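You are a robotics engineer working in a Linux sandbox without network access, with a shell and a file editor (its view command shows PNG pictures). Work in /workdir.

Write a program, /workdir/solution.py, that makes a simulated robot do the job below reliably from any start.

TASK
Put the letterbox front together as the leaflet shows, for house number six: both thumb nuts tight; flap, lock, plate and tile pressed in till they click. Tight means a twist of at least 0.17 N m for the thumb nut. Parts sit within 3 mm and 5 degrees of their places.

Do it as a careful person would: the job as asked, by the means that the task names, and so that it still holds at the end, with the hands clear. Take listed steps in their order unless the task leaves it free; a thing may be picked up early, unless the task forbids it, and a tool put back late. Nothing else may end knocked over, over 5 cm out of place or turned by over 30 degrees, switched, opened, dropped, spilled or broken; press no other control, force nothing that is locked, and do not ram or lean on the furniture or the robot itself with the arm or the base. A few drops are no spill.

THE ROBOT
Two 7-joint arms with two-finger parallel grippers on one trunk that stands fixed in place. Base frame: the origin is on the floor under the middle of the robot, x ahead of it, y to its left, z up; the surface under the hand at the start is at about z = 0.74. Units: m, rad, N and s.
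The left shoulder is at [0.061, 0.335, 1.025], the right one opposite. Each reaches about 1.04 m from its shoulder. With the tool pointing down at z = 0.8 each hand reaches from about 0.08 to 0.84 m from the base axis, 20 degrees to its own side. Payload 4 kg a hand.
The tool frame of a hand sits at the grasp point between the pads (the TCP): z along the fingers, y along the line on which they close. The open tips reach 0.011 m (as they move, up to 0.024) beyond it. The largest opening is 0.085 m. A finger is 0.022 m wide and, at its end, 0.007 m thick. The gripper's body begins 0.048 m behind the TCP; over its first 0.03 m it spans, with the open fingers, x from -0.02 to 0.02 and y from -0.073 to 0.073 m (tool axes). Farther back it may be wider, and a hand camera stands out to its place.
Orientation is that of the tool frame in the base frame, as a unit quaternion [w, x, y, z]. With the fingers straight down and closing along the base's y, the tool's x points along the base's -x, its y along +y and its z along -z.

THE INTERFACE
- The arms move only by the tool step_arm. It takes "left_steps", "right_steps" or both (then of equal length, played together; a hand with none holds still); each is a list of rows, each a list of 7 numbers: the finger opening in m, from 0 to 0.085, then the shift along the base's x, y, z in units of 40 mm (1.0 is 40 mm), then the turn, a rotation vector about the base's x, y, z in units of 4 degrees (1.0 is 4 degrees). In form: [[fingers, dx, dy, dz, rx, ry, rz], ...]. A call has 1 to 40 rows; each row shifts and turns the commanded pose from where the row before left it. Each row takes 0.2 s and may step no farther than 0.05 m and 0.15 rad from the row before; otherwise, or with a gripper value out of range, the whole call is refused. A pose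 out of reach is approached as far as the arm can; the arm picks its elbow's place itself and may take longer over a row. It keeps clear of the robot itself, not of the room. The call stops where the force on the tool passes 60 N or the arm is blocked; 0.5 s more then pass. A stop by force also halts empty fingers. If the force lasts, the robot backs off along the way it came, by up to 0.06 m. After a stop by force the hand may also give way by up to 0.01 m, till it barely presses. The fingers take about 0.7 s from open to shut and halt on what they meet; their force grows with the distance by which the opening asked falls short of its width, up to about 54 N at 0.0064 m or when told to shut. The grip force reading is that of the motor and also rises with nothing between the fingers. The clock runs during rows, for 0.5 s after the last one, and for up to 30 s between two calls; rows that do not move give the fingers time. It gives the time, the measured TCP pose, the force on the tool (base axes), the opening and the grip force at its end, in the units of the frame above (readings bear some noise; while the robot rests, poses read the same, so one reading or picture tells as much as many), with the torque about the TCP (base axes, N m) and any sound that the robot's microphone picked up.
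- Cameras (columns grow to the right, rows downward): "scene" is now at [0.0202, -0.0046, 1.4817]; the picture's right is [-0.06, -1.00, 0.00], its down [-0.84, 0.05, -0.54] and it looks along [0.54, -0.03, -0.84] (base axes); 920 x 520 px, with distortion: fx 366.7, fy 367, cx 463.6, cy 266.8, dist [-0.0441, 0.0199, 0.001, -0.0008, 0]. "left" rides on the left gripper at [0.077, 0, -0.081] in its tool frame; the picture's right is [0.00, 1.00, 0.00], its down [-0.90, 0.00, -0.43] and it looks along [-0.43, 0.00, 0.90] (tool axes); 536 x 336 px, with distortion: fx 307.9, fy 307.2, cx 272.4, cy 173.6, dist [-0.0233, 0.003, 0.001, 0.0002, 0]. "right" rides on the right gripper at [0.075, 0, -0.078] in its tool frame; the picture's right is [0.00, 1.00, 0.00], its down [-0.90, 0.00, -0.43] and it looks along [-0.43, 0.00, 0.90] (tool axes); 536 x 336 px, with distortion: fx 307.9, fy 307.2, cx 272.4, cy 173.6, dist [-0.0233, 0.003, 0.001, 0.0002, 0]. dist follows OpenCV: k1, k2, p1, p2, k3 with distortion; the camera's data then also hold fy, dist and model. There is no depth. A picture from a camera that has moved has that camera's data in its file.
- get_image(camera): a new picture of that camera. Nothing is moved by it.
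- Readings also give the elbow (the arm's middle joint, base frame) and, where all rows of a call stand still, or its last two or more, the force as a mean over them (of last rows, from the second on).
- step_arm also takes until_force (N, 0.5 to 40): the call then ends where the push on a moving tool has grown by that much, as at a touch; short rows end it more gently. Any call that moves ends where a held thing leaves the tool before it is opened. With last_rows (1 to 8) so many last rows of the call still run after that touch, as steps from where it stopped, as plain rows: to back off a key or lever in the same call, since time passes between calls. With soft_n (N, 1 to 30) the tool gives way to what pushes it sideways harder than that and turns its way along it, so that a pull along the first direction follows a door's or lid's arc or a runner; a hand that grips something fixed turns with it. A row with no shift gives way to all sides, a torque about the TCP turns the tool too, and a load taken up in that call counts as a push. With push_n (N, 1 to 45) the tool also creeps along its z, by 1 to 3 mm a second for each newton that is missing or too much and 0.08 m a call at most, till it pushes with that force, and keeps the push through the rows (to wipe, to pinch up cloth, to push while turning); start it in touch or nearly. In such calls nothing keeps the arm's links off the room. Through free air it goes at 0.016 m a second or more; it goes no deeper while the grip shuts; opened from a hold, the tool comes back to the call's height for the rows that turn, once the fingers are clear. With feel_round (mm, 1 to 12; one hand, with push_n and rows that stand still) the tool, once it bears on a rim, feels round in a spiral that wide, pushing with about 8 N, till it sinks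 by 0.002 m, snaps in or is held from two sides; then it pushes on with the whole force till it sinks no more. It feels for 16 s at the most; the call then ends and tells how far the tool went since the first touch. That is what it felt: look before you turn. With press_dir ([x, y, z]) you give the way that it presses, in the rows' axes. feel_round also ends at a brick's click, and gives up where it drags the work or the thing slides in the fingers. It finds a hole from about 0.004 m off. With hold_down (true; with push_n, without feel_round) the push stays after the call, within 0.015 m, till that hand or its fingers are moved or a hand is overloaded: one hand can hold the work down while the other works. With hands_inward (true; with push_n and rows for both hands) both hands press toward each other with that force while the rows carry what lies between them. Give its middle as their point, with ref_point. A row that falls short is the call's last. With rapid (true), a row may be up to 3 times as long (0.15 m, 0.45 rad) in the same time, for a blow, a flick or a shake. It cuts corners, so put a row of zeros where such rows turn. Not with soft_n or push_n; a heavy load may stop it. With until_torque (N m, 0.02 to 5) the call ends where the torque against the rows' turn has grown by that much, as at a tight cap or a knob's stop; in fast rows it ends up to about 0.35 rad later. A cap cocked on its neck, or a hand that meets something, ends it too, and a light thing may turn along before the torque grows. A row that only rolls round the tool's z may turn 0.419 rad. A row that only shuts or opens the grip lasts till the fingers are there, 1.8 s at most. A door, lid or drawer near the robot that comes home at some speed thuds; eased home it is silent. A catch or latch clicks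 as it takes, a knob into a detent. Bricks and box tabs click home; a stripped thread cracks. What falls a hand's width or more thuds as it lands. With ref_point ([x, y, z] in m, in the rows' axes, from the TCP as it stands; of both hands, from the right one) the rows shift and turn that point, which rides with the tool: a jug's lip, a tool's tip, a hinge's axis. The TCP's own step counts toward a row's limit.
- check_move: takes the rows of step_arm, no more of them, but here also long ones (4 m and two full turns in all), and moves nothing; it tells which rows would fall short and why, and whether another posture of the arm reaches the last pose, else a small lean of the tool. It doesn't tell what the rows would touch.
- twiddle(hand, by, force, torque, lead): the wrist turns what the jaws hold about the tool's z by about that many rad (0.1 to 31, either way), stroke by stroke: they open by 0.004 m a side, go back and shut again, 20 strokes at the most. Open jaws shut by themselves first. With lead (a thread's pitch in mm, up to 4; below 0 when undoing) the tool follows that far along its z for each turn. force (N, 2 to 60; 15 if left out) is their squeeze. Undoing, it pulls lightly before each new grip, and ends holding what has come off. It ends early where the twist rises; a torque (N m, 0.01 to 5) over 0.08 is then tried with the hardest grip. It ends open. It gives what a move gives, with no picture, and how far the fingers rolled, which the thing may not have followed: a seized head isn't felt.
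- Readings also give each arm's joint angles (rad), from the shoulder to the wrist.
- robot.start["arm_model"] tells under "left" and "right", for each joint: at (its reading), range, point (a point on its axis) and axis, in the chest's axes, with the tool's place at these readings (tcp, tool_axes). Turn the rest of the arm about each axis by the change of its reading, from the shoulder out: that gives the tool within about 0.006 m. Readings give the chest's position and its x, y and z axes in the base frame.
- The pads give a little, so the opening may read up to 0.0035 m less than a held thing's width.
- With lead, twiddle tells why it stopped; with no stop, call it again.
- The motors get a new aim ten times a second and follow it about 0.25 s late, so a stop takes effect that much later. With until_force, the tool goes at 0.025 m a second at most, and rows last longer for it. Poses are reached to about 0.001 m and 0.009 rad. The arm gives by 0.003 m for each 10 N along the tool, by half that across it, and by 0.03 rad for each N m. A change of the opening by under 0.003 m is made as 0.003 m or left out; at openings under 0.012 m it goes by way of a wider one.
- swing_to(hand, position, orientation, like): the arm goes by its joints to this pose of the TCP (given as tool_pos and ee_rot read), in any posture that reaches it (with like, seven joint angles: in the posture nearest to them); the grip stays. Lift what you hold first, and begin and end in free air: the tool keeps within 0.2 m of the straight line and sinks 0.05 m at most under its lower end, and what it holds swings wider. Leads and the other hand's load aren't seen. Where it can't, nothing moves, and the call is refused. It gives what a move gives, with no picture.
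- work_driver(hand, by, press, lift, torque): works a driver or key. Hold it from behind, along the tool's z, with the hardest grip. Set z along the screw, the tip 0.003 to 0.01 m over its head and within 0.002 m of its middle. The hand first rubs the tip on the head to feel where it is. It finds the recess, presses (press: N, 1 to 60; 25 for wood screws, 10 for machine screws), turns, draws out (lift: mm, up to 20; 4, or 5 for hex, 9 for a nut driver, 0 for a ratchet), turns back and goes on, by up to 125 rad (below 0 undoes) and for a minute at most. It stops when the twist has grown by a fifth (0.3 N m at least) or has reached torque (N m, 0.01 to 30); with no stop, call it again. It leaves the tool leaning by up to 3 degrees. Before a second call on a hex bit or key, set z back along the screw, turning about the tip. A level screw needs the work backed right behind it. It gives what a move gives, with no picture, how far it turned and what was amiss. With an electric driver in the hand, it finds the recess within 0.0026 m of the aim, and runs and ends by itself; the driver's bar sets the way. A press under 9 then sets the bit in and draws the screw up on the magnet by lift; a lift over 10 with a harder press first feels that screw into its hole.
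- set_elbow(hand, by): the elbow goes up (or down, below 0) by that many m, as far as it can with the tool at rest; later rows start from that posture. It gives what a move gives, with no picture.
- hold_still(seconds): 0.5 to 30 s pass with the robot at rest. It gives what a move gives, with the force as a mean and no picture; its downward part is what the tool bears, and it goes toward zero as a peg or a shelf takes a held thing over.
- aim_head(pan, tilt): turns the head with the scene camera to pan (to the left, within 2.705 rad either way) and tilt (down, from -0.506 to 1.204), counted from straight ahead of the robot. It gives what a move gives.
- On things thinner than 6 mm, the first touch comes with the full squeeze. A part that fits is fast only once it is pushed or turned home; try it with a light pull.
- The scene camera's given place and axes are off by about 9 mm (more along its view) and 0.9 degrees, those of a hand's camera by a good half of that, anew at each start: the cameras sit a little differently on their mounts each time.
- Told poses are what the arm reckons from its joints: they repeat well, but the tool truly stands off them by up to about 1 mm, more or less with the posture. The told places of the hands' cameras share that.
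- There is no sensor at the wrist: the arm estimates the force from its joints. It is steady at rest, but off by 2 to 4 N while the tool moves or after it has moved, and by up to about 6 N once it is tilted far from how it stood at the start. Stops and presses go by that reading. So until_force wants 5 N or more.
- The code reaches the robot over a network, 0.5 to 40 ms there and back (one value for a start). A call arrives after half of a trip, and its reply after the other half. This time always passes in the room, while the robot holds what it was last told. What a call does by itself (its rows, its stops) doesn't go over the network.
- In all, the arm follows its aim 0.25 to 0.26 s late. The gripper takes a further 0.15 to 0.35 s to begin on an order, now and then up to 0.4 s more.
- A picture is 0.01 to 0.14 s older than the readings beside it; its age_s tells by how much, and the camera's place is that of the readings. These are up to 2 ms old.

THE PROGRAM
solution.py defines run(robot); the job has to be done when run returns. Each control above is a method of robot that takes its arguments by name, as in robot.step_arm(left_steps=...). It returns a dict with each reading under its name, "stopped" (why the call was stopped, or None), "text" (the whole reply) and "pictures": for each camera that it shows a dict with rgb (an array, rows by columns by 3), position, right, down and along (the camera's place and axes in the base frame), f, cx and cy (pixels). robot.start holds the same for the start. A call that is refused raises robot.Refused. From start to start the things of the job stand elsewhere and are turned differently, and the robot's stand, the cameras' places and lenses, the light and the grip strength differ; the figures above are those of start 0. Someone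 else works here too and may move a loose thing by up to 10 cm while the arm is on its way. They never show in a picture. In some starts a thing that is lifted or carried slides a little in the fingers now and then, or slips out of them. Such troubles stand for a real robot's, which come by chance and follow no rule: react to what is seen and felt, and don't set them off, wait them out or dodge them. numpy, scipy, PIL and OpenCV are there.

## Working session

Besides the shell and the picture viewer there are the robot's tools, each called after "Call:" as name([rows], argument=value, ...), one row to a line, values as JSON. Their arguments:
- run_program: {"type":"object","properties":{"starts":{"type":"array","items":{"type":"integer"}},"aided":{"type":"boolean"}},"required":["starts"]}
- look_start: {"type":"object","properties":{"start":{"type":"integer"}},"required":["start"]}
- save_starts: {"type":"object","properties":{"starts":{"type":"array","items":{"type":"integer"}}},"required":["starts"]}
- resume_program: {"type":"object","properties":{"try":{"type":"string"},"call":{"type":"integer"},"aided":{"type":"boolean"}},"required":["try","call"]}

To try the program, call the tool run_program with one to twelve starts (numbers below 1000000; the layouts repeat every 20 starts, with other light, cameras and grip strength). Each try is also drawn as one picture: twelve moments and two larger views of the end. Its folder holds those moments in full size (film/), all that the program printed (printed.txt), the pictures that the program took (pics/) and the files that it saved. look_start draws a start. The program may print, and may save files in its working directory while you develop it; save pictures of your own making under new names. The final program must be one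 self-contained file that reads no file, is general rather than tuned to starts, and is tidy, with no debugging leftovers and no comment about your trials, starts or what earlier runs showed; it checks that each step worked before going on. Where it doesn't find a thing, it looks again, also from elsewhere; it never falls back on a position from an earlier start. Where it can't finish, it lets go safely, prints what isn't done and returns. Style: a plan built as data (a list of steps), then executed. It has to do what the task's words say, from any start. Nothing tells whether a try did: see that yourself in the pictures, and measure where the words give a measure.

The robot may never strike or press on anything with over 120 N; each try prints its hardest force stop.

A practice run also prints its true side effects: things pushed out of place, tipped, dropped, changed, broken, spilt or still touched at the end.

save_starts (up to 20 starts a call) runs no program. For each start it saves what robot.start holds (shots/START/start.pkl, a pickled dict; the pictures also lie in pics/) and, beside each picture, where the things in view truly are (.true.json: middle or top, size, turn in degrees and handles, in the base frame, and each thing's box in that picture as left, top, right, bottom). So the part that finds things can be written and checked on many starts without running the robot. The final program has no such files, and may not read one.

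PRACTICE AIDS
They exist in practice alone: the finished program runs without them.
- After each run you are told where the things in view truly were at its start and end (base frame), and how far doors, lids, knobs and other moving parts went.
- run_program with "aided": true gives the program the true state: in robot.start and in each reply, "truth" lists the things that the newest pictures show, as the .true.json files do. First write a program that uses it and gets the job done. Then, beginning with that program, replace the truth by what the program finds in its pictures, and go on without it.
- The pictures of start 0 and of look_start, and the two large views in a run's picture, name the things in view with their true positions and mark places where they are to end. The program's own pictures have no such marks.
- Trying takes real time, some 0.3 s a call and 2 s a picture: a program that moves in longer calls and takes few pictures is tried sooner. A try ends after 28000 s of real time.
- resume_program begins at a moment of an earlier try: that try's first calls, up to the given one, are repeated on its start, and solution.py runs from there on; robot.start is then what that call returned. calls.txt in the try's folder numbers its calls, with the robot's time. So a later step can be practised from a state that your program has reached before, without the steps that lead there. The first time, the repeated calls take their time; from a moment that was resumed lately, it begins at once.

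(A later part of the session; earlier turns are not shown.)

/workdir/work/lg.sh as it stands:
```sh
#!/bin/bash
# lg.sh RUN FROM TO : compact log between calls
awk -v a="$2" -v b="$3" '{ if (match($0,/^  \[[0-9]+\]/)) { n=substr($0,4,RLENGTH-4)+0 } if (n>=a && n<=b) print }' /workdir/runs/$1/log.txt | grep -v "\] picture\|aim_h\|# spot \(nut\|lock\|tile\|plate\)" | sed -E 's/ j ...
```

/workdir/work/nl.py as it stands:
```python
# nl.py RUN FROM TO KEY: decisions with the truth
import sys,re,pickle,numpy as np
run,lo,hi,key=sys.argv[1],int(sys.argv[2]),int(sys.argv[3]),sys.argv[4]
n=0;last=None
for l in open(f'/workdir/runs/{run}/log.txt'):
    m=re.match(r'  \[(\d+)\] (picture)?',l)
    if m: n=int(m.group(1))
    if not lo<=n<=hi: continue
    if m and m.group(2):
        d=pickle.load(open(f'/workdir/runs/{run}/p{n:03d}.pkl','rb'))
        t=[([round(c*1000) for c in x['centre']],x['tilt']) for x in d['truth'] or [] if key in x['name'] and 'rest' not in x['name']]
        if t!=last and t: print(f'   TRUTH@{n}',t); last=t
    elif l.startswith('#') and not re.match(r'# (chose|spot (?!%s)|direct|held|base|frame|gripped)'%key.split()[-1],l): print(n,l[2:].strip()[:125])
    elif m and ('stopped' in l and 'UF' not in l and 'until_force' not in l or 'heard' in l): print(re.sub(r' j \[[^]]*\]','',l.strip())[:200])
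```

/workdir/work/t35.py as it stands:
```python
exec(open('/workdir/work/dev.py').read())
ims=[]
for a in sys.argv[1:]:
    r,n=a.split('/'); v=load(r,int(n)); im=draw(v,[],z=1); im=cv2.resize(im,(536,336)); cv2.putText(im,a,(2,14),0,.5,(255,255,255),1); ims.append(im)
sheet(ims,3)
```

```bash
cd /workdir && python3 work/nl.py 023_start53 155 600 nut | grep -v "sweep\|reseat" | awk '!/recognise/ || $0 !~ /False 0\.[0-4]/' | cut -c1-130 | head -90; bash work/lg.sh 023_start50 209 223 200
```

```text
   TRUTH@157 [([287, -86, 750], 0), ([291, -180, 750], 0)]
159 HOOK drop left nut 12 17 [418.1 133.2 825.3 0.0 -0.1 -2.5]
159 FAILED left nut the right hand did not get there: the held thing left the tool (hook)
   TRUTH@166 [([409, 120, 794], 0), ([291, -180, 750], 0)]
169 spot nut [290.3 -195.9 740.0 0.0 0.0 -0.0] 0.98 True
169 spot nut [406.0 543.0 740.0 0.0 0.0 -0.0] 0.47 False
169 spot nut [406.0 543.0 740.0 0.0 0.0 -0.0] 0.47 False
175 recognise nut 0 [405.5 140.9 781.0 0.0 0.0 -93.4] True 0.69 [418.1 133.2 825.3 0.0 -0.1 -2.5] 2
178 recognise nut 0 [405.4 139.9 781.0 0.0 0.0 -93.4] True 0.68 [405.5 140.9 781.0 0.0 0.0 -93.4] 1
181 recognise nut 0 [406.4 139.9 781.0 0.0 0.0 -93.4] True 0.68 [405.4 139.9 781.0 0.0 0.0 -93.4] 1
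184 recognise nut 0 [404.6 142.0 781.0 0.0 0.0 -93.4] True 0.66 [406.4 139.9 781.0 0.0 0.0 -93.4] 1
187 recognise nut 0 [405.6 140.7 781.0 0.0 0.0 -93.4] True 0.69 [415.5 123.0 766.0 0.0 0.0 -0.0] 2
190 recognise nut 0 [404.5 139.7 781.0 0.0 0.0 -93.4] True 0.68 [405.6 140.7 781.0 0.0 0.0 -93.4] 1
193 recognise nut 0 [406.5 139.6 781.0 0.0 0.0 -93.4] True 0.68 [404.5 139.7 781.0 0.0 0.0 -93.4] 1
196 recognise nut 0 [404.6 141.7 781.0 0.0 0.0 -93.4] True 0.65 [406.5 139.6 781.0 0.0 0.0 -93.4] 1
199 recognise nut 0 [418.6 132.9 789.8 -0.0 -0.0 -92.9] True 0.57 [473.1 134.0 766.0 0.0 0.0 -0.0] 2
202 recognise nut 0 [406.1 140.7 781.0 0.0 0.0 -93.4] True 0.68 [418.6 132.9 789.8 -0.0 -0.0 -92.9] 1
205 recognise nut 0 [407.0 139.7 781.0 0.0 0.0 -93.4] True 0.68 [406.1 140.7 781.0 0.0 0.0 -93.4] 1
208 recognise nut 0 [405.1 141.8 781.0 0.0 0.0 -93.4] True 0.66 [407.0 139.7 781.0 0.0 0.0 -93.4] 1
239 recognise nut 0 [417.4 132.8 783.0 -0.0 -0.0 -92.9] True 0.56 [355.0 150.0 740.0 0.0 0.0 -0.0] 2
242 recognise nut 0 [405.0 142.6 781.0 0.0 0.0 -93.4] True 0.65 [417.4 132.8 783.0 -0.0 -0.0 -92.9] 1
245 recognise nut 0 [404.9 140.6 781.0 0.0 0.0 -93.4] True 0.66 [405.0 142.6 781.0 0.0 0.0 -93.4] 1
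248 recognise nut 0 [404.1 143.7 781.0 0.0 0.0 -93.4] True 0.57 [404.9 140.6 781.0 0.0 0.0 -93.4] 1
254 recognise nut 0 [403.7 144.0 781.0 0.0 0.0 -93.4] True 0.57 [370.0 150.0 740.0 0.0 0.0 -0.0] 2
257 recognise nut 0 [404.6 142.9 781.0 0.0 0.0 -93.4] True 0.61 [403.7 144.0 781.0 0.0 0.0 -93.4] 1
260 recognise nut 0 [404.5 139.9 781.0 0.0 0.0 -93.4] True 0.66 [404.6 142.9 781.0 0.0 0.0 -93.4] 1
263 recognise nut 0 [403.7 144.0 781.0 0.0 0.0 -93.4] True 0.58 [404.5 139.9 781.0 0.0 0.0 -93.4] 1
269 FAILED left nut the fingers did not close on the nut
278 spot nut [290.4 -196.0 740.0 0.0 0.0 -0.0] 0.98 True
278 spot nut [406.0 543.0 740.0 0.0 0.0 -0.0] 0.45 False
278 spot nut [406.0 543.0 740.0 0.0 0.0 -0.0] 0.45 False
284 recognise nut 0 [405.4 139.9 781.0 0.0 0.0 -93.4] True 0.67 [405.4 139.9 781.0 0.0 0.0 -93.4] 2
287 recognise nut 0 [405.5 140.9 781.0 0.0 0.0 -93.4] True 0.67 [405.4 139.9 781.0 0.0 0.0 -93.4] 1
290 recognise nut 0 [406.4 139.9 781.0 0.0 0.0 -93.4] True 0.68 [405.5 140.9 781.0 0.0 0.0 -93.4] 1
293 recognise nut 0 [404.6 143.0 781.0 0.0 0.0 -93.4] True 0.65 [406.4 139.9 781.0 0.0 0.0 -93.4] 1
296 recognise nut 0 [405.4 140.0 781.0 0.0 0.0 -93.4] True 0.68 [415.4 123.4 766.0 0.0 0.0 -0.0] 2
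299 recognise nut 0 [405.4 140.0 781.0 0.0 0.0 -93.4] True 0.67 [405.4 140.0 781.0 0.0 0.0 -93.4] 1
302 recognise nut 0 [406.4 140.0 781.0 0.0 0.0 -93.4] True 0.67 [405.4 140.0 781.0 0.0 0.0 -93.4] 1
305 recognise nut 0 [404.5 142.1 781.0 0.0 0.0 -93.4] True 0.65 [406.4 140.0 781.0 0.0 0.0 -93.4] 1
308 recognise nut 0 [419.2 133.6 783.0 -0.0 0.0 -92.9] True 0.59 [470.6 129.8 766.0 0.0 0.0 -0.0] 2
311 recognise nut 0 [405.6 140.4 781.0 0.0 0.0 -93.4] True 0.69 [419.2 133.6 783.0 -0.0 0.0 -92.9] 1
314 recognise nut 0 [406.6 140.4 781.0 0.0 0.0 -93.4] True 0.69 [405.6 140.4 781.0 0.0 0.0 -93.4] 1
317 recognise nut 0 [404.7 142.5 781.0 0.0 0.0 -93.4] True 0.66 [406.6 140.4 781.0 0.0 0.0 -93.4] 1
322 recognise nut 0 [833.4 222.1 740.0 0.0 0.0 -0.0] False 0.58 [841.1 255.0 766.0 0.0 0.0 -0.0] 2
332 recognise nut 1 [365.2 -186.2 740.0 0.0 0.0 10.0] False 0.50 [376.0 -207.0 740.0 0.0 0.0 -0.0] 2
343 recognise nut 1 [508.9 581.4 740.0 0.0 0.0 -100.0] False 0.50 [505.0 543.0 740.0 0.0 0.0 -0.0] 2
352 recognise nut 0 [397.3 136.3 781.0 0.0 0.0 -93.4] True 0.53 [370.0 165.0 740.0 0.0 0.0 -0.0] 2
355 recognise nut 0 [398.0 131.3 781.0 0.0 0.0 -93.4] True 0.53 [397.3 136.3 781.0 0.0 0.0 -93.4] 1
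358 recognise nut 0 [400.1 132.1 781.0 0.0 0.0 -93.4] True 0.58 [398.0 131.3 781.0 0.0 0.0 -93.4] 1
361 recognise nut 0 [397.3 135.3 781.0 0.0 0.0 -93.4] True 0.52 [400.1 132.1 781.0 0.0 0.0 -93.4] 1
367 FAILED left nut the fingers did not close on the nut
   TRUTH@373 [([408, 116, 794], 0), ([291, -180, 750], 0)]
376 spot nut [290.5 -196.4 740.0 0.0 0.0 -0.0] 0.98 True
376 spot nut [406.0 543.0 740.0 0.0 0.0 -0.0] 0.43 False
376 spot nut [406.0 543.0 740.0 0.0 0.0 -0.0] 0.43 False
382 recognise nut 0 [397.5 139.6 781.0 0.0 0.0 -91.4] True 0.66 [405.6 140.4 781.0 0.0 0.0 -93.4] 2
385 recognise nut 0 [397.5 139.6 781.0 0.0 0.0 -91.4] True 0.66 [397.5 139.6 781.0 0.0 0.0 -91.4] 1
388 recognise nut 0 [398.5 138.6 781.0 0.0 0.0 -91.4] True 0.71 [397.5 139.6 781.0 0.0 0.0 -91.4] 1
388 drag nut [35.0 60.6 0.0] 23.33 [398.4 132.6 801.0]
   TRUTH@396 [([410, 116, 794], 0), ([291, -180, 750], 0)]
396 recognise nut 0 [409.2 131.2 783.0 -0.0 0.0 -90.9] True 0.51 [433.5 199.2 740.0 0.0 0.0 -91.4] 2
399 recognise nut 0 [396.4 140.5 781.0 0.0 0.0 -91.4] True 0.60 [409.2 131.2 783.0 -0.0 0.0 -90.9] 1
402 recognise nut 0 [397.4 138.5 781.0 0.0 0.0 -91.4] True 0.63 [396.4 140.5 781.0 0.0 0.0 -91.4] 1
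405 recognise nut 0 [408.9 132.8 789.9 -0.0 -0.0 -90.9] True 0.57 [397.4 138.5 781.0 0.0 0.0 -91.4] 1
411 FAILED left nut the fingers did not close on the nut
420 spot nut [293.4 -196.6 740.0 0.0 0.0 -0.0] 0.98 True
420 spot nut [406.0 543.0 740.0 0.0 0.0 -0.0] 0.44 False
420 spot nut [406.0 543.0 740.0 0.0 0.0 -0.0] 0.44 False
426 recognise nut 0 [397.4 138.5 781.0 0.0 0.0 -91.4] True 0.65 [397.4 138.5 781.0 0.0 0.0 -91.4] 2
429 recognise nut 0 [398.4 138.5 781.0 0.0 0.0 -91.4] True 0.65 [397.4 138.5 781.0 0.0 0.0 -91.4] 1
432 recognise nut 0 [399.4 138.4 781.0 0.0 0.0 -91.4] True 0.70 [398.4 138.5 781.0 0.0 0.0 -91.4] 1
435 recognise nut 0 [408.8 114.2 781.0 0.0 0.0 -91.4] True 0.59 [399.4 138.4 781.0 0.0 0.0 -91.4] 1
444 recognise nut 0 [441.2 -12.8 781.0 0.0 0.0 -91.4] True 0.43 [410.5 -39.0 766.0 0.0 0.0 -0.0] 2
447 recognise nut 0 [462.6 5.7 781.0 0.0 0.0 -91.4] True 0.47 [441.2 -12.8 781.0 0.0 0.0 -91.4] 1
450 recognise nut 0 [475.7 7.4 781.0 0.0 0.0 -91.4] True 0.46 [462.6 5.7 781.0 0.0 0.0 -91.4] 1
453 recognise nut 0 [491.1 22.0 781.0 0.0 0.0 -91.4] True 0.55 [475.7 7.4 781.0 0.0 0.0 -91.4] 1
456 recognise nut 0 [438.9 -44.7 781.0 0.0 0.0 -91.4] True 0.40 [407.5 -60.9 766.0 0.0 0.0 -0.0] 2
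459 recognise nut 0 [461.4 -25.2 781.0 0.0 0.0 -91.4] True 0.47 [438.9 -44.7 781.0 0.0 0.0 -91.4] 1
462 recognise nut 0 [468.6 -17.4 781.0 0.0 0.0 -91.4] True 0.48 [461.4 -25.2 781.0 0.0 0.0 -91.4] 1
465 recognise nut 0 [463.2 6.8 781.0 0.0 0.0 -91.4] True 0.47 [468.6 -17.4 781.0 0.0 0.0 -91.4] 1
487 recognise nut 0 [409.7 130.8 783.0 -0.0 0.0 -90.9] True 0.57 [412.0 216.0 740.0 0.0 0.0 -0.0] 2
490 recognise nut 0 [396.9 141.1 781.0 0.0 0.0 -91.4] True 0.59 [409.7 130.8 783.0 -0.0 0.0 -90.9] 1
493 recognise nut 0 [397.9 139.1 781.0 0.0 0.0 -91.4] True 0.64 [396.9 141.1 781.0 0.0 0.0 -91.4] 1
496 recognise nut 0 [409.9 132.7 789.8 -0.0 0.0 -90.9] True 0.61 [397.9 139.1 781.0 0.0 0.0 -91.4] 1
502 recognise nut 0 [409.3 131.4 783.0 -0.0 -0.0 -90.9] True 0.56 [358.0 147.0 740.0 0.0 0.0 -0.0] 2
505 recognise nut 0 [397.5 140.7 781.0 0.0 0.0 -91.4] True 0.59 [409.3 131.4 783.0 -0.0 -0.0 -90.9] 1
508 recognise nut 0 [398.5 139.6 781.0 0.0 0.0 -91.4] True 0.62 [397.5 140.7 781.0 0.0 0.0 -91.4] 1
511 recognise nut 0 [409.2 132.2 789.9 -0.0 0.0 -90.9] True 0.61 [398.5 139.6 781.0 0.0 0.0 -91.4] 1
517 FAILED left nut the fingers did not close on the nut
   TRUTH@523 [([404, 115, 794], 0), ([291, -180, 750], 0)]
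[210] 537.7 r  [513.4 -50.4 930.5 -0.2 0.0 146.1] F [0.4, -0.6, -0.4] w 85.3 
# base frame [484.7 -31.1 740.0 0.0 0.0 -94.1] 1.00
# reseat [4.8 0.1 5.0 0.3 -1.2 -0.1] 0.90
# chose right 17.76 [(52, 517, 41), (52, 516, 40)]
[213] 543.8 r  [504.1 -39.5 831.4 0.3 6.9 -94.0] F [1.1, -1.0, -0.5] w 26.3 
[214] 546.1 r UF [502.8 -38.8 807.8 0.3 6.9 -94.0] F [-0.7, -0.4, 1.0] w 26.3 
[215] 547.5 r  [502.9 -38.9 807.8 0.3 6.9 -94.0] F [-0.2, -0.5, 0.9] w 13.3 
[216] 548.6 r  [503.9 -36.1 814.1 0.7 7.1 -93.8] F [-0.5, -4.0, -7.6] w 13.0 
[217] 549.9 r UF [504.4 -36.9 812.0 0.3 7.9 -93.6] F [-0.2, -4.6, -4.3] w 13.3 ["stopped in row 4 (right hand): touch
[218] 553.2 r {'push_n': 12, 'feel_round': 3, 'press_dir': [0, 0, -1]} [495.8 -40.7 801.8 -1.5 8.1 -86.8] F [1.3, 0.4, -4.3] w 16.6 ['the right tool went since the first touch: [-0.0085, -0.0035, -0.0
[219] 554.4 r  [495.7 -40.7 801.9 -1.5 8.1 -88.3] F [0.1, -1.4, -0.6] w 26.6 
[220] 555.7 r  [496.2 -40.4 847.0 -1.4 8.2 -88.3] F [0.7, -1.3, -1.1] w 26.6 
# chose right 1.48 [(77, 570, 66)]
[222] 559.2 r  [469.0 0.4 930.3 -0.3 -0.1 -64.0] F [0.0, -0.9, -0.2] w 85.3 
# base frame [484.8 -23.6 740.0 0.0 -0.0 -90.5] 0.17
# FAILED right nut the frame is not where it was 
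```

```bash
cd /workdir && for d in runs/01[5-9]_* runs/02*; do grep -H "FAILED.*held thing left the tool; " $d/log.txt | sed -E 's/.*runs\/([^/]*)\/log.txt:# FAILED (left nut|right nut|[a-z]*) the [a-z]* hand did not (get clear|get there): stopped in row ([0-9]*).*/\1 \2 \3 \4/' | tr '\n' ';'; done | tr ';' '\n' | awk '{r=$1; $1=""; a[r]=a[r]","$0} END {for (k in a) print k,a[k]}' | sort; ls -d runs/01[5-9]_* runs/02* | wc -l; python3 work/t35.py 023_start53/175 023_start53/178 023_start53/184 023_start53/382 023_start51/152 023_start50/223
```

```text
017_start30 , panel get there 4
018_start47 , flap get there 3
018_start49 , panel get there 16
019_start43 , panel get there 3
019_start49 , panel get there 16
019_start55 , panel get there 6
019_start56 , panel get there 7
020_start53 , hatch get there 3, panel get there 3, lock get there 3
020_start56 , hatch get there 3, panel get there 7
020_start59 , lock get there 10
021_start40 , flap get there 9, left nut get there 8, left nut get clear 3
021_start47 , right nut get there 10
022_start40 , lock get clear 3
022_start43 , flap get there 4, flap get there 10, panel get clear 3, right nut get clear 3, right nut get clear 3, right nut get there 7
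022_start49 , left nut get clear 3
023_start53 , hatch get there 4
023_start55 , panel get clear 3, lock get there 5
75grep: runs/015_start20/log.txt: No such file or directory
grep: runs/015_start21/log.txt: No such file or directory
grep: runs/015_start22/log.txt: No such file or directory
grep: runs/015_start23/log.txt: No such file or directory
grep: runs/015_start24/log.txt: No such file or directory
grep: runs/015_start25/log.txt: No such file or directory
grep: runs/015_start26/log.txt: No such file or directory
grep: runs/015_start27/log.txt: No such file or directory
grep: runs/015_start28/log.txt: No such file or directory
grep: runs/015_start29/log.txt: No such file or directory
```

View /workdir/work/a.png

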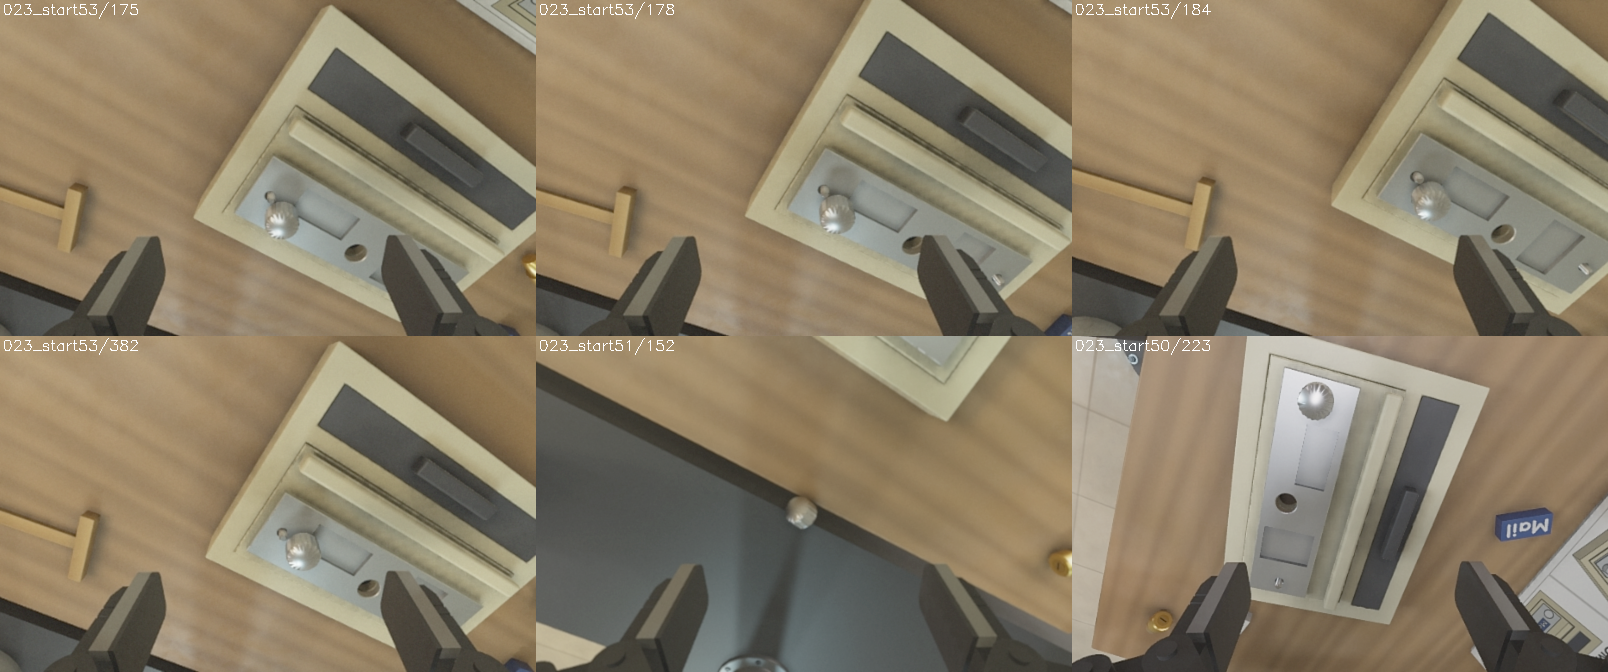

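```bash
cd /workdir; wc -l src/*.py; cat src/h_job.py
```

```text
   80 src/a_geom.py
  116 src/b_shapes.py
  256 src/c_vision.py
  148 src/d_finder.py
  185 src/e_arm.py
  249 src/f_parts.py
  355 src/g_bench.py
  551 src/h_job.py
 1940 total


# ---------------------------------------------------------------- the job

AWKWARD, HARD = 16.0, 40.0              # efforts that are worth avoiding, and that are too great
DOWNWARD = [0, 0, -1]
IN_HAND = (1, 0.3, 3, 0.2, 0.5, 0.3)    # the pads let a part slide along them, hardly more


class Job(Bench):

    def begin(self, step):
        self.step, self.wanted, self.doubted, self.before, self.bumps = step, None, False, None, []
        self.clicks = self.link.clicks  # those heard before this step
        self.balks = 0                  # how often the fingers have failed to get round its part
        self.rolled = 0.0               # how far it has been screwed down

    # ---- taking and leaving

    def room(self, tree, thing, grip):
        """The least room that the hand has when it is about to grip a thing."""
        return self.gaps(tree, [thing.at @ grip.at], hand_balls(grip.width + 14)).min()

    def takes(self, tree, thing, ways):
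        """Those of the ways to grip a thing that leave the fingers room, the easiest first: cost, arm, grip."""
        return sorted(((grip.cost + self.effort(tree, arm, thing.at @ grip.at, grip.width + 14), arm, grip)
                       for grip in ways if self.room(tree, thing, grip) > -2 for arm in self.arms),
                      key=lambda take: take[0])

    def carries(self, tree, step, thing):
        """The ways to take a thing to its seat: cost, arm, the tool's poses on the way, the grip, the spin."""
        part, seat = PARTS[step.kind], self.seat_of(step)
        options = []
        for cost, arm, grip in self.takes(tree, thing, grips(thing)):
            pick = thing.at @ grip.at
            for spin in part.spins if cost < HARD else ():
                put = seat @ flat(z=part.sunk, yaw=spin) @ inv(thing.own) @ pick
                extra = abs(arm.winding(put) - arm.winding(pick)) / 200 + (step.kind == "lock" and spin % 180 > 0)
                options.append((cost + extra + self.effort(tree, arm, put, grip.width + 8), arm,
                                [raised(pick, 30), pick, raised(put, 45), put], grip, spin))
        return options

    def grasp(self, thing, grip):
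        """Shuts the fingers on a thing, after a last look from close by."""
        arm = self.arm
        arm.opening = min(85.0, grip.width + 14)
        hover = max(28, cloud(thing.shape)[:, 2].max() + 10 - apply(grip.at, (0, 0, tip_reach(grip.width)))[2]) + 6 * thing.askew
        self.travel(thing.at @ flat(z=hover) @ grip.at)
        if not (thing.askew and thing.kind == "nut"):
            self.sight(arm.look(), thing, 8, 4)
        goal = thing.at @ grip.at
        self.balks += 1
        arm.go(thing.at @ flat(z=hover - 6) @ grip.at)
        if thing.askew and thing.kind in ("panel", "nut"):
            felt = arm.lower(thing.at @ flat(z=-10) @ grip.at)
            arm.move(raised(arm.tool, 1 + tip_reach(grip.width) - tip_reach(arm.opening)) if felt else raised(goal, -3))
        elif not arm.lower(goal):
            arm.settle(goal)
        elif apart(arm.tool, goal)[0] > (7 if thing.askew else 3):
            self.bumps.append(apply(arm.tool, hand_balls(arm.opening)[:4, :3]))
            raise Failed(f"the fingers met something over the {thing.kind}")
        tips = apply(arm.tool, hand_balls(arm.opening)[:4, :3])
        arm.grip(0)
        if abs(arm.width - grip.width) > (7 if thing.askew else 2.5):
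            self.bumps.append(tips)
            raise Failed(f"the fingers did not close on the {thing.kind}")
        self.balks, self.bumps = 0, []

    def take_up(self, thing):
        """Lifts the thing on which the fingers are shut."""
        arm = self.arm
        self.loose.remove(thing)
        if thing.rest:
            self.loose = [other for other in self.loose if other.kind != "rest"] + [Thing("rest", raised(thing.at, -thing.rest))]
        arm.load = replace(thing, at=inv(arm.tool) @ thing.at)
        self.origin = arm.tool
        arm.lift(30)

    def release(self):
        arm = self.arm
        self.wanted.at = arm.tool @ arm.load.at
        arm.grip(arm.width + 8)
        arm.load = None
        arm.lift(45)

    def set_down(self, goal):
        """Takes what the hand holds to where the tool's pose is `goal`, lowers it till it bears, and lets go."""
        self.travel(raised(goal, 30))
        self.arm.lower(raised(goal, -4))
        self.release()

    def let_go(self):
        """Frees the hand at work after a mishap; what it still holds goes back where it was taken from."""
        arm = self.arm
        if arm and arm.load:
            self.wanted.at = arm.tool @ arm.load.at
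            arm.grip(0)
            if arm.width > 4:
                with suppress(Failed):
                    arm.lift(30)
                    self.set_down(self.origin)
            if arm.load and arm.width > 4:
                arm.lower(raised(arm.tool, min(0, self.origin[2, 3] - arm.tool[2, 3])))
            arm.load = None
        if arm and arm.opening < arm.width + 3:
            arm.grip(arm.width + 10)
        if arm and arm.tool[2, 3] < TABLE + 130:
            arm.move(raised(arm.tool, 60))

    def drag(self, thing):
        """Draws a part that the fingers cannot get round to a freer place, with their shut tips pressed on its top."""
        tree, clutter, ground = self.obstacles(thing), cKDTree(self.clutter), self.ground(thing, thing.at, 200)

        def slid(shift):
            return replace(thing, at=rested(thing.shape, flat(*(thing.at[:3, 3] + shift)[:2], TABLE, yaw_of(thing.at)), ground))

        def merit(shift):
            way = [slid(shift * part) for part in np.linspace(0, 1, 6)]
            climb = max(there.at[2, 3] for there in way) - way[0].at[2, 3]
            room = max(self.room(tree, way[-1], grip) for grip in grips(thing) or handles(thing))
            clear = clutter.query(way[-1].points())[0].min()
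            return min(room, 8) + min(clear, 20) - norm(shift) / 15 - tilt_of(way[-1].at) / 4 - 2 * climb

        shift = max((apply(flat(yaw=heading), (distance, 0, 0)) for heading in ANY_WAY for distance in (25, 45, 70)), key=merit)
        points = thing.points(2)
        top = points[np.argmax(points[:, 2] - norm(points[:, :2] - thing.at[:2, 3], axis=1) / 2)]
        start, _ = self.nearest(lambda arm: [[arm.eased(pinch(point, 0, yaw), point) for point in (top, top + shift)]
                                             for yaw in ANY_WAY], 0.0)
        note("drag", thing.kind, shift, merit(shift), top)
        arm = self.arm
        self.travel(raised(start, 20))
        arm.lower(raised(start, -12))
        arm.move(pose(shift) @ arm.tool, step=3, push_n=8, press_dir=DOWNWARD)
        arm.aim, self.balks, self.bumps, thing.at = None, 0, [], slid(shift).at
        arm.lift(45)

    def relay(self, thing):
        """Lays a part that lies awkwardly on free table, turned a quarter over if it is not the right way up.

        Tells whether there was a way to do so.
        """
        tree, starts, options = self.obstacles(thing), [], []
        for cost, arm, grip in self.takes(tree, thing, handles(thing)):
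            for roll in (0,) if thing.askew or grips(thing) else (-90, 90):
                laid = turned_over(thing.shape, turn_of(pose(turn=grip.at[:3, 1] * roll) @ thing.shape.own))
                tool = laid.own @ inv(thing.shape.own) @ grip.at
                if (not roll or laid.own[2, 2] > thing.shape.own[2, 2] + 0.5) and tilt_of(tool @ DOWN) < 61:
                    extra = self.effort(tree, arm, flat(*thing.at[:3, 3]) @ tool, 85) / 20 - (grip.cost if roll else 0)
                    starts.append((cost + extra, arm, grip, laid, tool))
        grid = [flat(x, y, TABLE, yaw) for x in range(280, 700, 40) for y in range(-400, 440, 40) for yaw in range(0, 360, 15)]
        for cost, arm, grip, laid, tool in sorted(starts, key=lambda start: start[0])[:6]:
            pick, points = thing.at @ grip.at, cloud(laid, 20)
            rooms = tree.query([apply(at, points) for at in grid], distance_upper_bound=45)[0].min(1).clip(0, 45)
            costs = (45 - rooms) / 2 + 100 * (rooms < 7) + [apart(at @ tool, pick)[0] / 60 for at in grid]
            for index in np.argsort(costs)[:250]:
                put = grid[index] @ tool
                extra = self.effort(tree, arm, put, grip.width + 8) + abs(arm.winding(put) - arm.winding(pick)) / 200
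                options.append((cost + costs[index] + extra, arm, [raised(pick, 30), pick, raised(put, 45), put], grip))
        choice = self.choose(options)
        if choice:
            self.grasp(thing, choice[3])
            self.take_up(thing)
            self.set_down(choice[2][-1])
        return bool(choice)

    def shift(self, thing, trouble, distances, turns):
        """Moves a thing to a near, free place on the table at which `trouble(its pose)` is less, if there is one."""
        tree, points = self.obstacles(thing), cloud(thing.shape, 15)

        def room(poses):
            return tree.query(np.vstack([apply(at, points) for at in poses]), distance_upper_bound=30)[0].min()

        needed, now = min(11.0, room([thing.at]) - 2), trouble(thing.at)
        starts, options, least = self.takes(tree, thing, handles(thing, True)), [], now
        for distance in distances:
            for heading, turn in itertools.product(ANY_WAY if distance else (0,), turns):
                ahead = apply(flat(yaw=heading), (distance, 0, 0))
                way = [pose(ahead * part) @ thing.at @ flat(yaw=turn * part) for part in np.linspace(0, 1, 9)]
                later = trouble(way[-1]) if room(way[-1:]) > needed else now
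                hops = (1, 50) if later < now - 4 else ()
                hop = next((hop for hop in hops if room([raised(at, hop) for at in way]) > needed), None)
                for cost, arm, grip in starts[:8] if hop else ():
                    poses = [raised(at, hop) @ grip.at for at in way[::4]] + [way[-1] @ grip.at]
                    if abs(arm.winding(poses[0]) + turn) < 180:
                        cost += later + hop / 10 + distance / 50 + self.effort(tree, arm, poses[-1], grip.width + 14)
                        options.append((cost, arm, poses, grip, way[-1]))
                        least = min(least, later)
            if least < AWKWARD - 4:
                break
        choice = self.choose(options, 2 * HARD)
        if choice:
            _, arm, poses, grip, target = choice
            self.grasp(thing, grip)
            arm.go(*poses[:-1], step=12)
            arm.lower(poses[-1])
            arm.grip(grip.width + 14)
            arm.lift(45)
            thing.at = target
        return bool(choice)

    def draw_frame_near(self, step):
        """Slides the frame a little, if a hand could not stand upright over each of the studs."""
        def trouble(frame):
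            places = [frame @ flat(x, -34, 73) @ DOWN for x in (-86, 86)]
            return max(0, max(min(arm.stretch(at) for arm in self.arms) for at in places) - 705)

        if trouble(self.frame) > AWKWARD:
            thing = Thing("frame", self.frame)
            if self.shift(thing, trouble, (20, 30, 40), (0,)):
                self.measure_frame([thing.at, self.frame])

    def ready(self, step):
        """Gives the way to take a step's part to its seat, after moving it about till there is one; none if it is there."""
        for _ in range(6):
            if self.lies_in_seat(step):
                return None
            thing = self.wanted
            tree = self.obstacles(thing)

            def trouble(at):
                return min((way[0] for way in self.carries(tree, step, replace(thing, at=at))), default=HARD)

            note("direct", trouble(thing.at), thing.askew, self.balks)
            turns = (0,) if thing.round else range(-150, 151, 30)
            usual = grips(thing) and not thing.askew
            if self.balks > 1:
                self.drag(thing)
            elif not (usual and trouble(thing.at) > AWKWARD and self.shift(thing, trouble, (0, 40, 80, 130, 200), turns)):
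                way = usual and self.choose(self.carries(tree, step, thing), HARD)
                if way:
                    return way
                if not self.relay(thing):
                    self.drag(thing)
            self.loose = [other for other in self.loose if other is not thing]
            self.hunt(step.kind, [thing.at])
        raise Failed(f"no hand can take the {step.kind} to its place")

    def fetch(self, thing, grip):
        """Takes a part up, and measures how it sits in the hand."""
        arm = self.arm
        self.grasp(thing, grip)
        view = arm.look()
        if not thing.upright:
            thing.at = flat(*thing.at[:3, 3], yaw_of(view.tool @ inv(grip.at)))
        thing.at, share = refine(view, thing.shape, thing.at, LYING[:5] + (0.1,) if thing.shape.bodies else LYING)
        note("gripped", thing.kind, thing.at, share, "offset", inv(view.tool @ inv(grip.at)) @ thing.at)
        self.seen = inv(view.tool) @ refine(view, thing.shape, thing.at, IN_HAND)[0]
        self.take_up(thing)

    def check_load(self):
        """Looks at what the hand holds, follows it if its edges show that it has slid, and gives the picture."""
        arm, load = self.arm, self.arm.load
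        if abs(arm.width - PARTS[load.kind].width) > 3:
            raise Failed(f"the {load.kind} slipped out of the fingers")
        view = arm.look()
        if load.shape.edges:
            before = view.tool @ self.seen
            at, share = max((refine(view, load.shape, raised(before, -drop), IN_HAND) for drop in (0, 2, 4, 6, 9, 12, -3)),
                            key=lambda result: result[1] - 0.02 * apart(result[0], before)[0])
            note("held", load.kind, inv(before) @ at, share)
            rise = at[2, 3] - before[2, 3]
            if share > 0.45 and abs(rise) > 2.2:
                load.at, self.seen = (inv(view.tool) @ raised(view.tool @ held, rise) for held in (load.at, self.seen))
                note("SLID", rise)
        return view

    # ---- fitting

    def measure_base(self, view, base, radius=5):
        """Takes the frame's place anew from a picture: by the panel if that is the base, else by its own edges."""
        name = "panel" if base == "panel" else "frame"
        known = self.place_of(name)
        at, share = locate(view, SHAPES[name], known, LYING, radius, radius / 4, (0,), self.occluders(name), 1 / radius)
        note("base", name, at, share)
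        if share < 0.4:
            raise Failed("the frame is not where it was")
        self.frame = flat(*at[:2, 3], known[2, 3], yaw_of(at)) @ inv(known) @ self.frame

    def height(self, step):
        """How high the held part stands over its seat."""
        return (inv(self.seat_of(step)) @ self.arm.tool @ self.arm.load.own)[2, 3]

    def land(self, step, spin, feel):
        """Brings the held part down into its hole, feeling for it if need be, and tells whether it went in."""
        arm, part = self.arm, PARTS[step.kind]

        def over(height):
            return self.seat_of(step) @ flat(z=height, yaw=spin) @ inv(arm.load.own)

        high = over(TABLE + 85 - self.seat_of(step)[2, 3])
        if step.base == "panel":
            for goal in (lambda: high, lambda: over(part.rim + 9)):
                self.travel(goal())
                self.measure_base(self.check_load(), step.base)
        else:
            ahead = pose(65 * unit(high[:3, 0] * (1, 1, 0))) @ high
            self.travel(arm.eased(ahead, ahead[:3, 3]))
            self.measure_base(self.check_load(), step.base)
            self.travel(over(part.rim + 9))
            self.check_load()
        arm.settle(over(part.rim + 6), np.ptp(cloud(SHAPES[step.kind])[:, 0]) / 2)
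        arm.lower(raised(arm.tool, -part.rim - 10))
        note("landed", self.height(step), inv(self.seat_of(step)) @ arm.tool @ arm.load.own)
        self.measure_base(arm.look(), step.base)
        if feel or self.height(step) > part.sunk:
            arm.play([arm.row()] * 3, push_n=12, feel_round=3, press_dir=DOWNWARD)
            arm.aim = None
            if step.kind == "panel":    # one of its holes may have found its stud and the other not
                note("before wiggle", self.height(step), inv(self.seat_of(step)) @ arm.tool @ arm.load.own)
                turns = [0] * 2 + [0.7] * 3 + [-0.7] * 6 + [0.7] * 3 + [0] * 2
                arm.play([arm.row(turn=(0, 0, turn)) for turn in turns], push_n=10, press_dir=DOWNWARD)
            note("felt", self.height(step), inv(self.seat_of(step)) @ arm.tool @ arm.load.own)
        return self.height(step) < part.sunk + 0.7

    def push(self):
        """Pushes down harder and harder till a click is heard, eases off, and tells whether it was."""
        arm, touch = self.arm, self.arm.tool
        idle = arm.reading("ft_force")[2]
        for depth in np.arange(4, 56, 2.5):
            if (self.link.clicks > self.clicks or arm.reading("ft_force")[2] > 50 or arm.tool[2, 3] < touch[2, 3] - 22
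                    or arm.move(raised(touch, -depth))):
                break
        note("pushed", idle, arm.reading("ft_force"), arm.tool[2, 3] - touch[2, 3], self.link.clicks - self.clicks)
        arm.move(flat(z=arm.tool[2, 3] - touch[2, 3]) @ touch)
        return self.link.clicks > self.clicks

    def insert(self, step, spin):
        """Brings the held part into its hole; what the fingers hold upright they push home at once."""
        pushed = PARTS[step.kind].top and step.kind != "lock"
        for attempt in range(3):
            sunk = self.land(step, spin, pushed and attempt == 1)
            if pushed and self.push() or sunk and (attempt == 2 or not pushed):
                return
            self.arm.lift(15)
        raise Failed(f"the {step.kind} does not go in")

    def lies_in_seat(self, step):
        """Tells whether a step's part has fallen into its hole."""
        part, off = PARTS[step.kind], inv(self.seat_of(step)) @ self.wanted.own
        turn = min(abs(wrap(yaw_of(off) - spin)) for spin in part.spins)
        return (not self.doubted and norm(off[:2, 3]) < (6 if step.kind == "nut" else 3) and off[2, 3] < max(4, part.sunk)
                and tilt_of(off) < (2.5 if self.wanted.long else 10) and (self.wanted.round or turn < 5))

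    def put(self, step):
        """Fetches a step's part and leaves it in its hole. A nut stays in the fingers."""
        self.wanted, self.rolled = self.wanted or self.inspect(step.kind), 0.0
        way = self.ready(step)
        if way:
            *_, grip, spin = way
            self.fetch(self.wanted, grip)
            self.insert(step, spin)
        else:
            self.loose.remove(self.wanted)
        self.fitted[step.name] = Thing(step.kind, inv(self.frame) @ self.seat_of(step))
        if way and step.kind != "nut":
            self.release()

    def misplaced(self, step, what):
        """The failure of a part that turns out to be loose still."""
        self.wanted, self.doubted = Thing(step.kind, self.seat_of(step)), True
        del self.fitted[step.name]
        return Failed(f"the {step.name} {what}")

    def tighten(self, step):
        """Runs the nut down its stud till it is tight."""
        part = PARTS["nut"]
        if not self.arm.load:
            self.measure_base(self.vantage(self.seat_of(step), 110, ANY_WAY), step.base)
            nut = raised(self.seat_of(step), 4)
            goal, = self.nearest(lambda arm: [[nut @ grip.at] for grip in grips(Thing("nut", nut))], part.width + 12)
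            self.travel(raised(goal, 30))
            self.arm.lower(goal)
            self.arm.settle(goal)
        arm, arm.load = self.arm, None
        for _ in range(5):
            reply = arm.use("twiddle", by=20.0, force=20, torque=0.28, lead=1.0)
            note("twiddled", [l[:60] for l in reply["text"].splitlines() if l.startswith(("stopped", "fingers"))], arm.tool[2, 3] - self.seat_of(step)[2, 3])
            self.rolled += abs(reply["fingers rolled"])
            if "stopped:" in reply["text"]:
                break
        arm.grip(part.width + 12)
        arm.lift(45)
        if "on nothing" in reply["text"]:
            raise self.misplaced(step, "is not on its stud")
        if "rose to the torque" not in reply["text"] or self.rolled < 20:
            raise Failed(f"the {step.name} did not get tight")

    def turn_keyway(self, step):
        """Turns the lock, which stands in its hole, till its keyway runs as in the leaflet."""
        part = PARTS["lock"]
        for slack in (1.2, 1.6, 2.0, 2.5, 3.0):
            view = self.vantage(raised(self.seat_of(step), 8), 80, (90, 270))
            self.measure_base(view, step.base)
            lock = raised(self.seat_of(step), 9)
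            error, depth = keyway(view, lock)
            note("keyway", error, depth)
            if depth < 0.15:
                raise self.misplaced(step, "does not stand in its hole")
            if abs(error) < slack:
                return
            start, end = self.nearest(lambda arm: [[lock @ pinch(part.tips, part.width, yaw + turn) for turn in (error, 0)]
                                                   for yaw in ANY_WAY], part.width + 12)
            arm = self.arm
            self.travel(raised(start, 25))
            arm.lower(start)
            arm.settle(start)
            arm.grip(part.width - 2)
            arm.go(end)
            arm.grip(part.width + 12)
            arm.lift(40)
        raise Failed("the lock does not turn into line")

    def press(self, step):
        """Presses a part in with the shut fingers, unless it has clicked already."""
        if self.link.clicks > self.clicks:
            return
        part = PARTS[step.kind]
        top = self.seat_of(step) @ flat(z=part.top)
        goal, = self.nearest(lambda arm: [[arm.eased(top @ pinch((0, 0, 0), 0, yaw), top[:3, 3])] for yaw in ANY_WAY], 0.0)
        arm = self.arm
        self.travel(raised(goal, part.sunk + 12))
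        arm.settle(raised(goal, part.sunk + 8))
        arm.lower(raised(goal, -4))
        clicked = self.push()
        arm.lift(40)
        if not clicked:
            raise self.misplaced(step, "did not click")

    def confirm(self, step):
        """Looks, from a second side too if in doubt, whether a step's part sits in its place."""
        height, yaws = (150, (0, 180)) if step.base != "panel" else (110, (90, 270) if step.kind == "lock" else ANY_WAY)
        for rise, turn in ((0, 0), (25, 25)):
            view = self.vantage(self.seat_of(step), height + rise, np.add(yaws, turn))
            self.measure_base(view, step.base, 16 if step.kind == "nut" else 5)
            seat, thing, others = self.seat_of(step), self.assembly()[step.name], self.occluders(step.name)
            thing.at, share = locate(view, thing.shape, seat, LYING, 4, 0, others=others)
            distance, angle = apart(refine(view, thing.shape, thing.at, FREE, others)[0] if thing.long else thing.at, seat)
            if step.kind == "lock":
                angle = abs(keyway(view, seat)[0])
            note("confirm", step.name, inv(seat) @ thing.at, share, distance, angle, thing.likeness(view) if thing.marked else None)
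            if (share > (0.65 if step.kind == "panel" else 0.35) and distance < 4.5 and (angle < 5 or step.kind == "nut")
                    and (not thing.marked or thing.likeness(view) > 0.5)):
                self.fitted[step.name].at = inv(self.frame) @ flat(*thing.at[:2, 3], seat[2, 3], yaw_of(thing.at))
                return
        if Job.tighten not in step.actions and Job.press not in step.actions:
            raise self.misplaced(step, "does not lie in its place")
        print(f"The {step.name} is fast, but it does not look right.")

    # ---- putting things right

    def reseat(self, step):
        """Lays the hatch back into the frame, with all that it carries, if it has been lifted onto the rim."""
        for _ in range(2 if "panel" in self.fitted else 0):
            view = self.vantage(self.frame, 190, ANY_WAY)
            self.measure_base(view, "frame", 16)
            place, hatch = self.place_of("panel"), self.place_of("hatch")
            at, share = locate(view, SHAPES["panel"], place, FREE, 8, 3, (0, 4), self.occluders("panel"))
            note("reseat", inv(place) @ at, share)
            if share < 0.5 or tilt_of(at) < 1.2:
                return
            start, end = self.nearest(lambda arm: [[off @ hatch @ grip.at for off in (at @ inv(place), flat())]
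                                                   for grip in grips(Thing("hatch", hatch))], PARTS["hatch"].width + 14)
            arm = self.arm
            self.travel(raised(start, 25))
            if not arm.lower(raised(start, 2)):
                arm.grip(0)
                arm.go(raised(start, 8), raised(end, 14), step=8)
                arm.lower(raised(end, -2))
                arm.play([arm.row()] * 3, push_n=12, feel_round=3, press_dir=DOWNWARD)
                arm.aim = None
                arm.grip(PARTS["hatch"].width + 14)
            arm.lift(45)

    def recover(self, step, kinds):
        """Looks over the table anew after a mishap, and for a step's part wherever it is, unless that is in its place."""
        self.loose = [thing for thing in self.loose if thing is not self.wanted]
        moved = self.survey(self.look_over(), kinds)
        self.reseat(step)
        if step.name not in self.fitted:
            self.loose = [thing for thing in self.loose if thing.kind != step.kind or thing not in moved]
            places = [thing.at for thing in moved + [self.wanted] if thing and thing.kind == step.kind]
            places += [self.bias @ at for at in self.overview.changes(LIES[step.kind][0])]
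            self.hunt(step.kind, itertools.chain(places, self.sweep(step.kind)))


@dataclass
class Step:
    name: str
    kind: str
    base: str           # what carries it
    seat: np.ndarray    # its pose on that
    actions: tuple


LAY = Job.put, Job.confirm
CLICK = Job.put, Job.press, Job.confirm
SCREW = Job.put, Job.tighten, Job.confirm
PLAN = [
    Step("flap", "flap", "frame", flat(0, 58, 26), CLICK),
    Step("hatch", "hatch", "frame", flat(0, -22, 26), LAY),
    Step("panel", "panel", "hatch", flat(0, -12, 9), LAY + (Job.draw_frame_near,)),
    Step("left nut", "nut", "panel", flat(-86, 0, 8), SCREW),
    Step("right nut", "nut", "panel", flat(86, 0, 8), SCREW + (Job.reseat,)),
    Step("lock", "lock", "panel", flat(3, -8, -8.3), (Job.put, Job.turn_keyway, Job.press, Job.confirm)),
    Step("plate", "plate", "panel", flat(-41, 8, 5), CLICK),
    Step("tile", "tile", "panel", flat(46, 0, 5), CLICK),
]
TRIES = 10


def carry_out(job, step):
    """Does a step, looking over the table anew after each mishap. Gives the reason if it cannot."""
    reason, done = None, 0
    job.begin(step)
    for _ in range(TRIES):
        kinds = [other.kind for other in PLAN if other.name not in job.fitted]
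        done = max(done, 1) if step.name in job.fitted else 0
        try:
            if job.before and job.frame is not None:
                job.recover(step, kinds)
            else:
                job.before = job.look_over()
                if job.frame is None:
                    job.survey(job.before, kinds)
            for action in step.actions[done:]:
                action(job, step)
                done += 1
            return None
        except (Failed, ValueError, TypeError, IndexError, cv2.error) as failure:
            reason = str(failure)
            note("FAILED", step.name, reason, trace(failure))
            with suppress(Failed):
                job.let_go()
    return reason


def run(robot):
    job = Job(robot)
    with suppress(Failed):
        job.clear_view()
    for index, step in enumerate(PLAN):
        note("STEP", step.name)
        reason = carry_out(job, step)
        if reason:
            print(f"Not done: {', '.join(rest.name for rest in PLAN[index:])} ({reason}).")
            break
    try:
        job.park()
    except Failed as failure:
        job.let_go()
        print(f"The hands are not parked ({failure}).")
```

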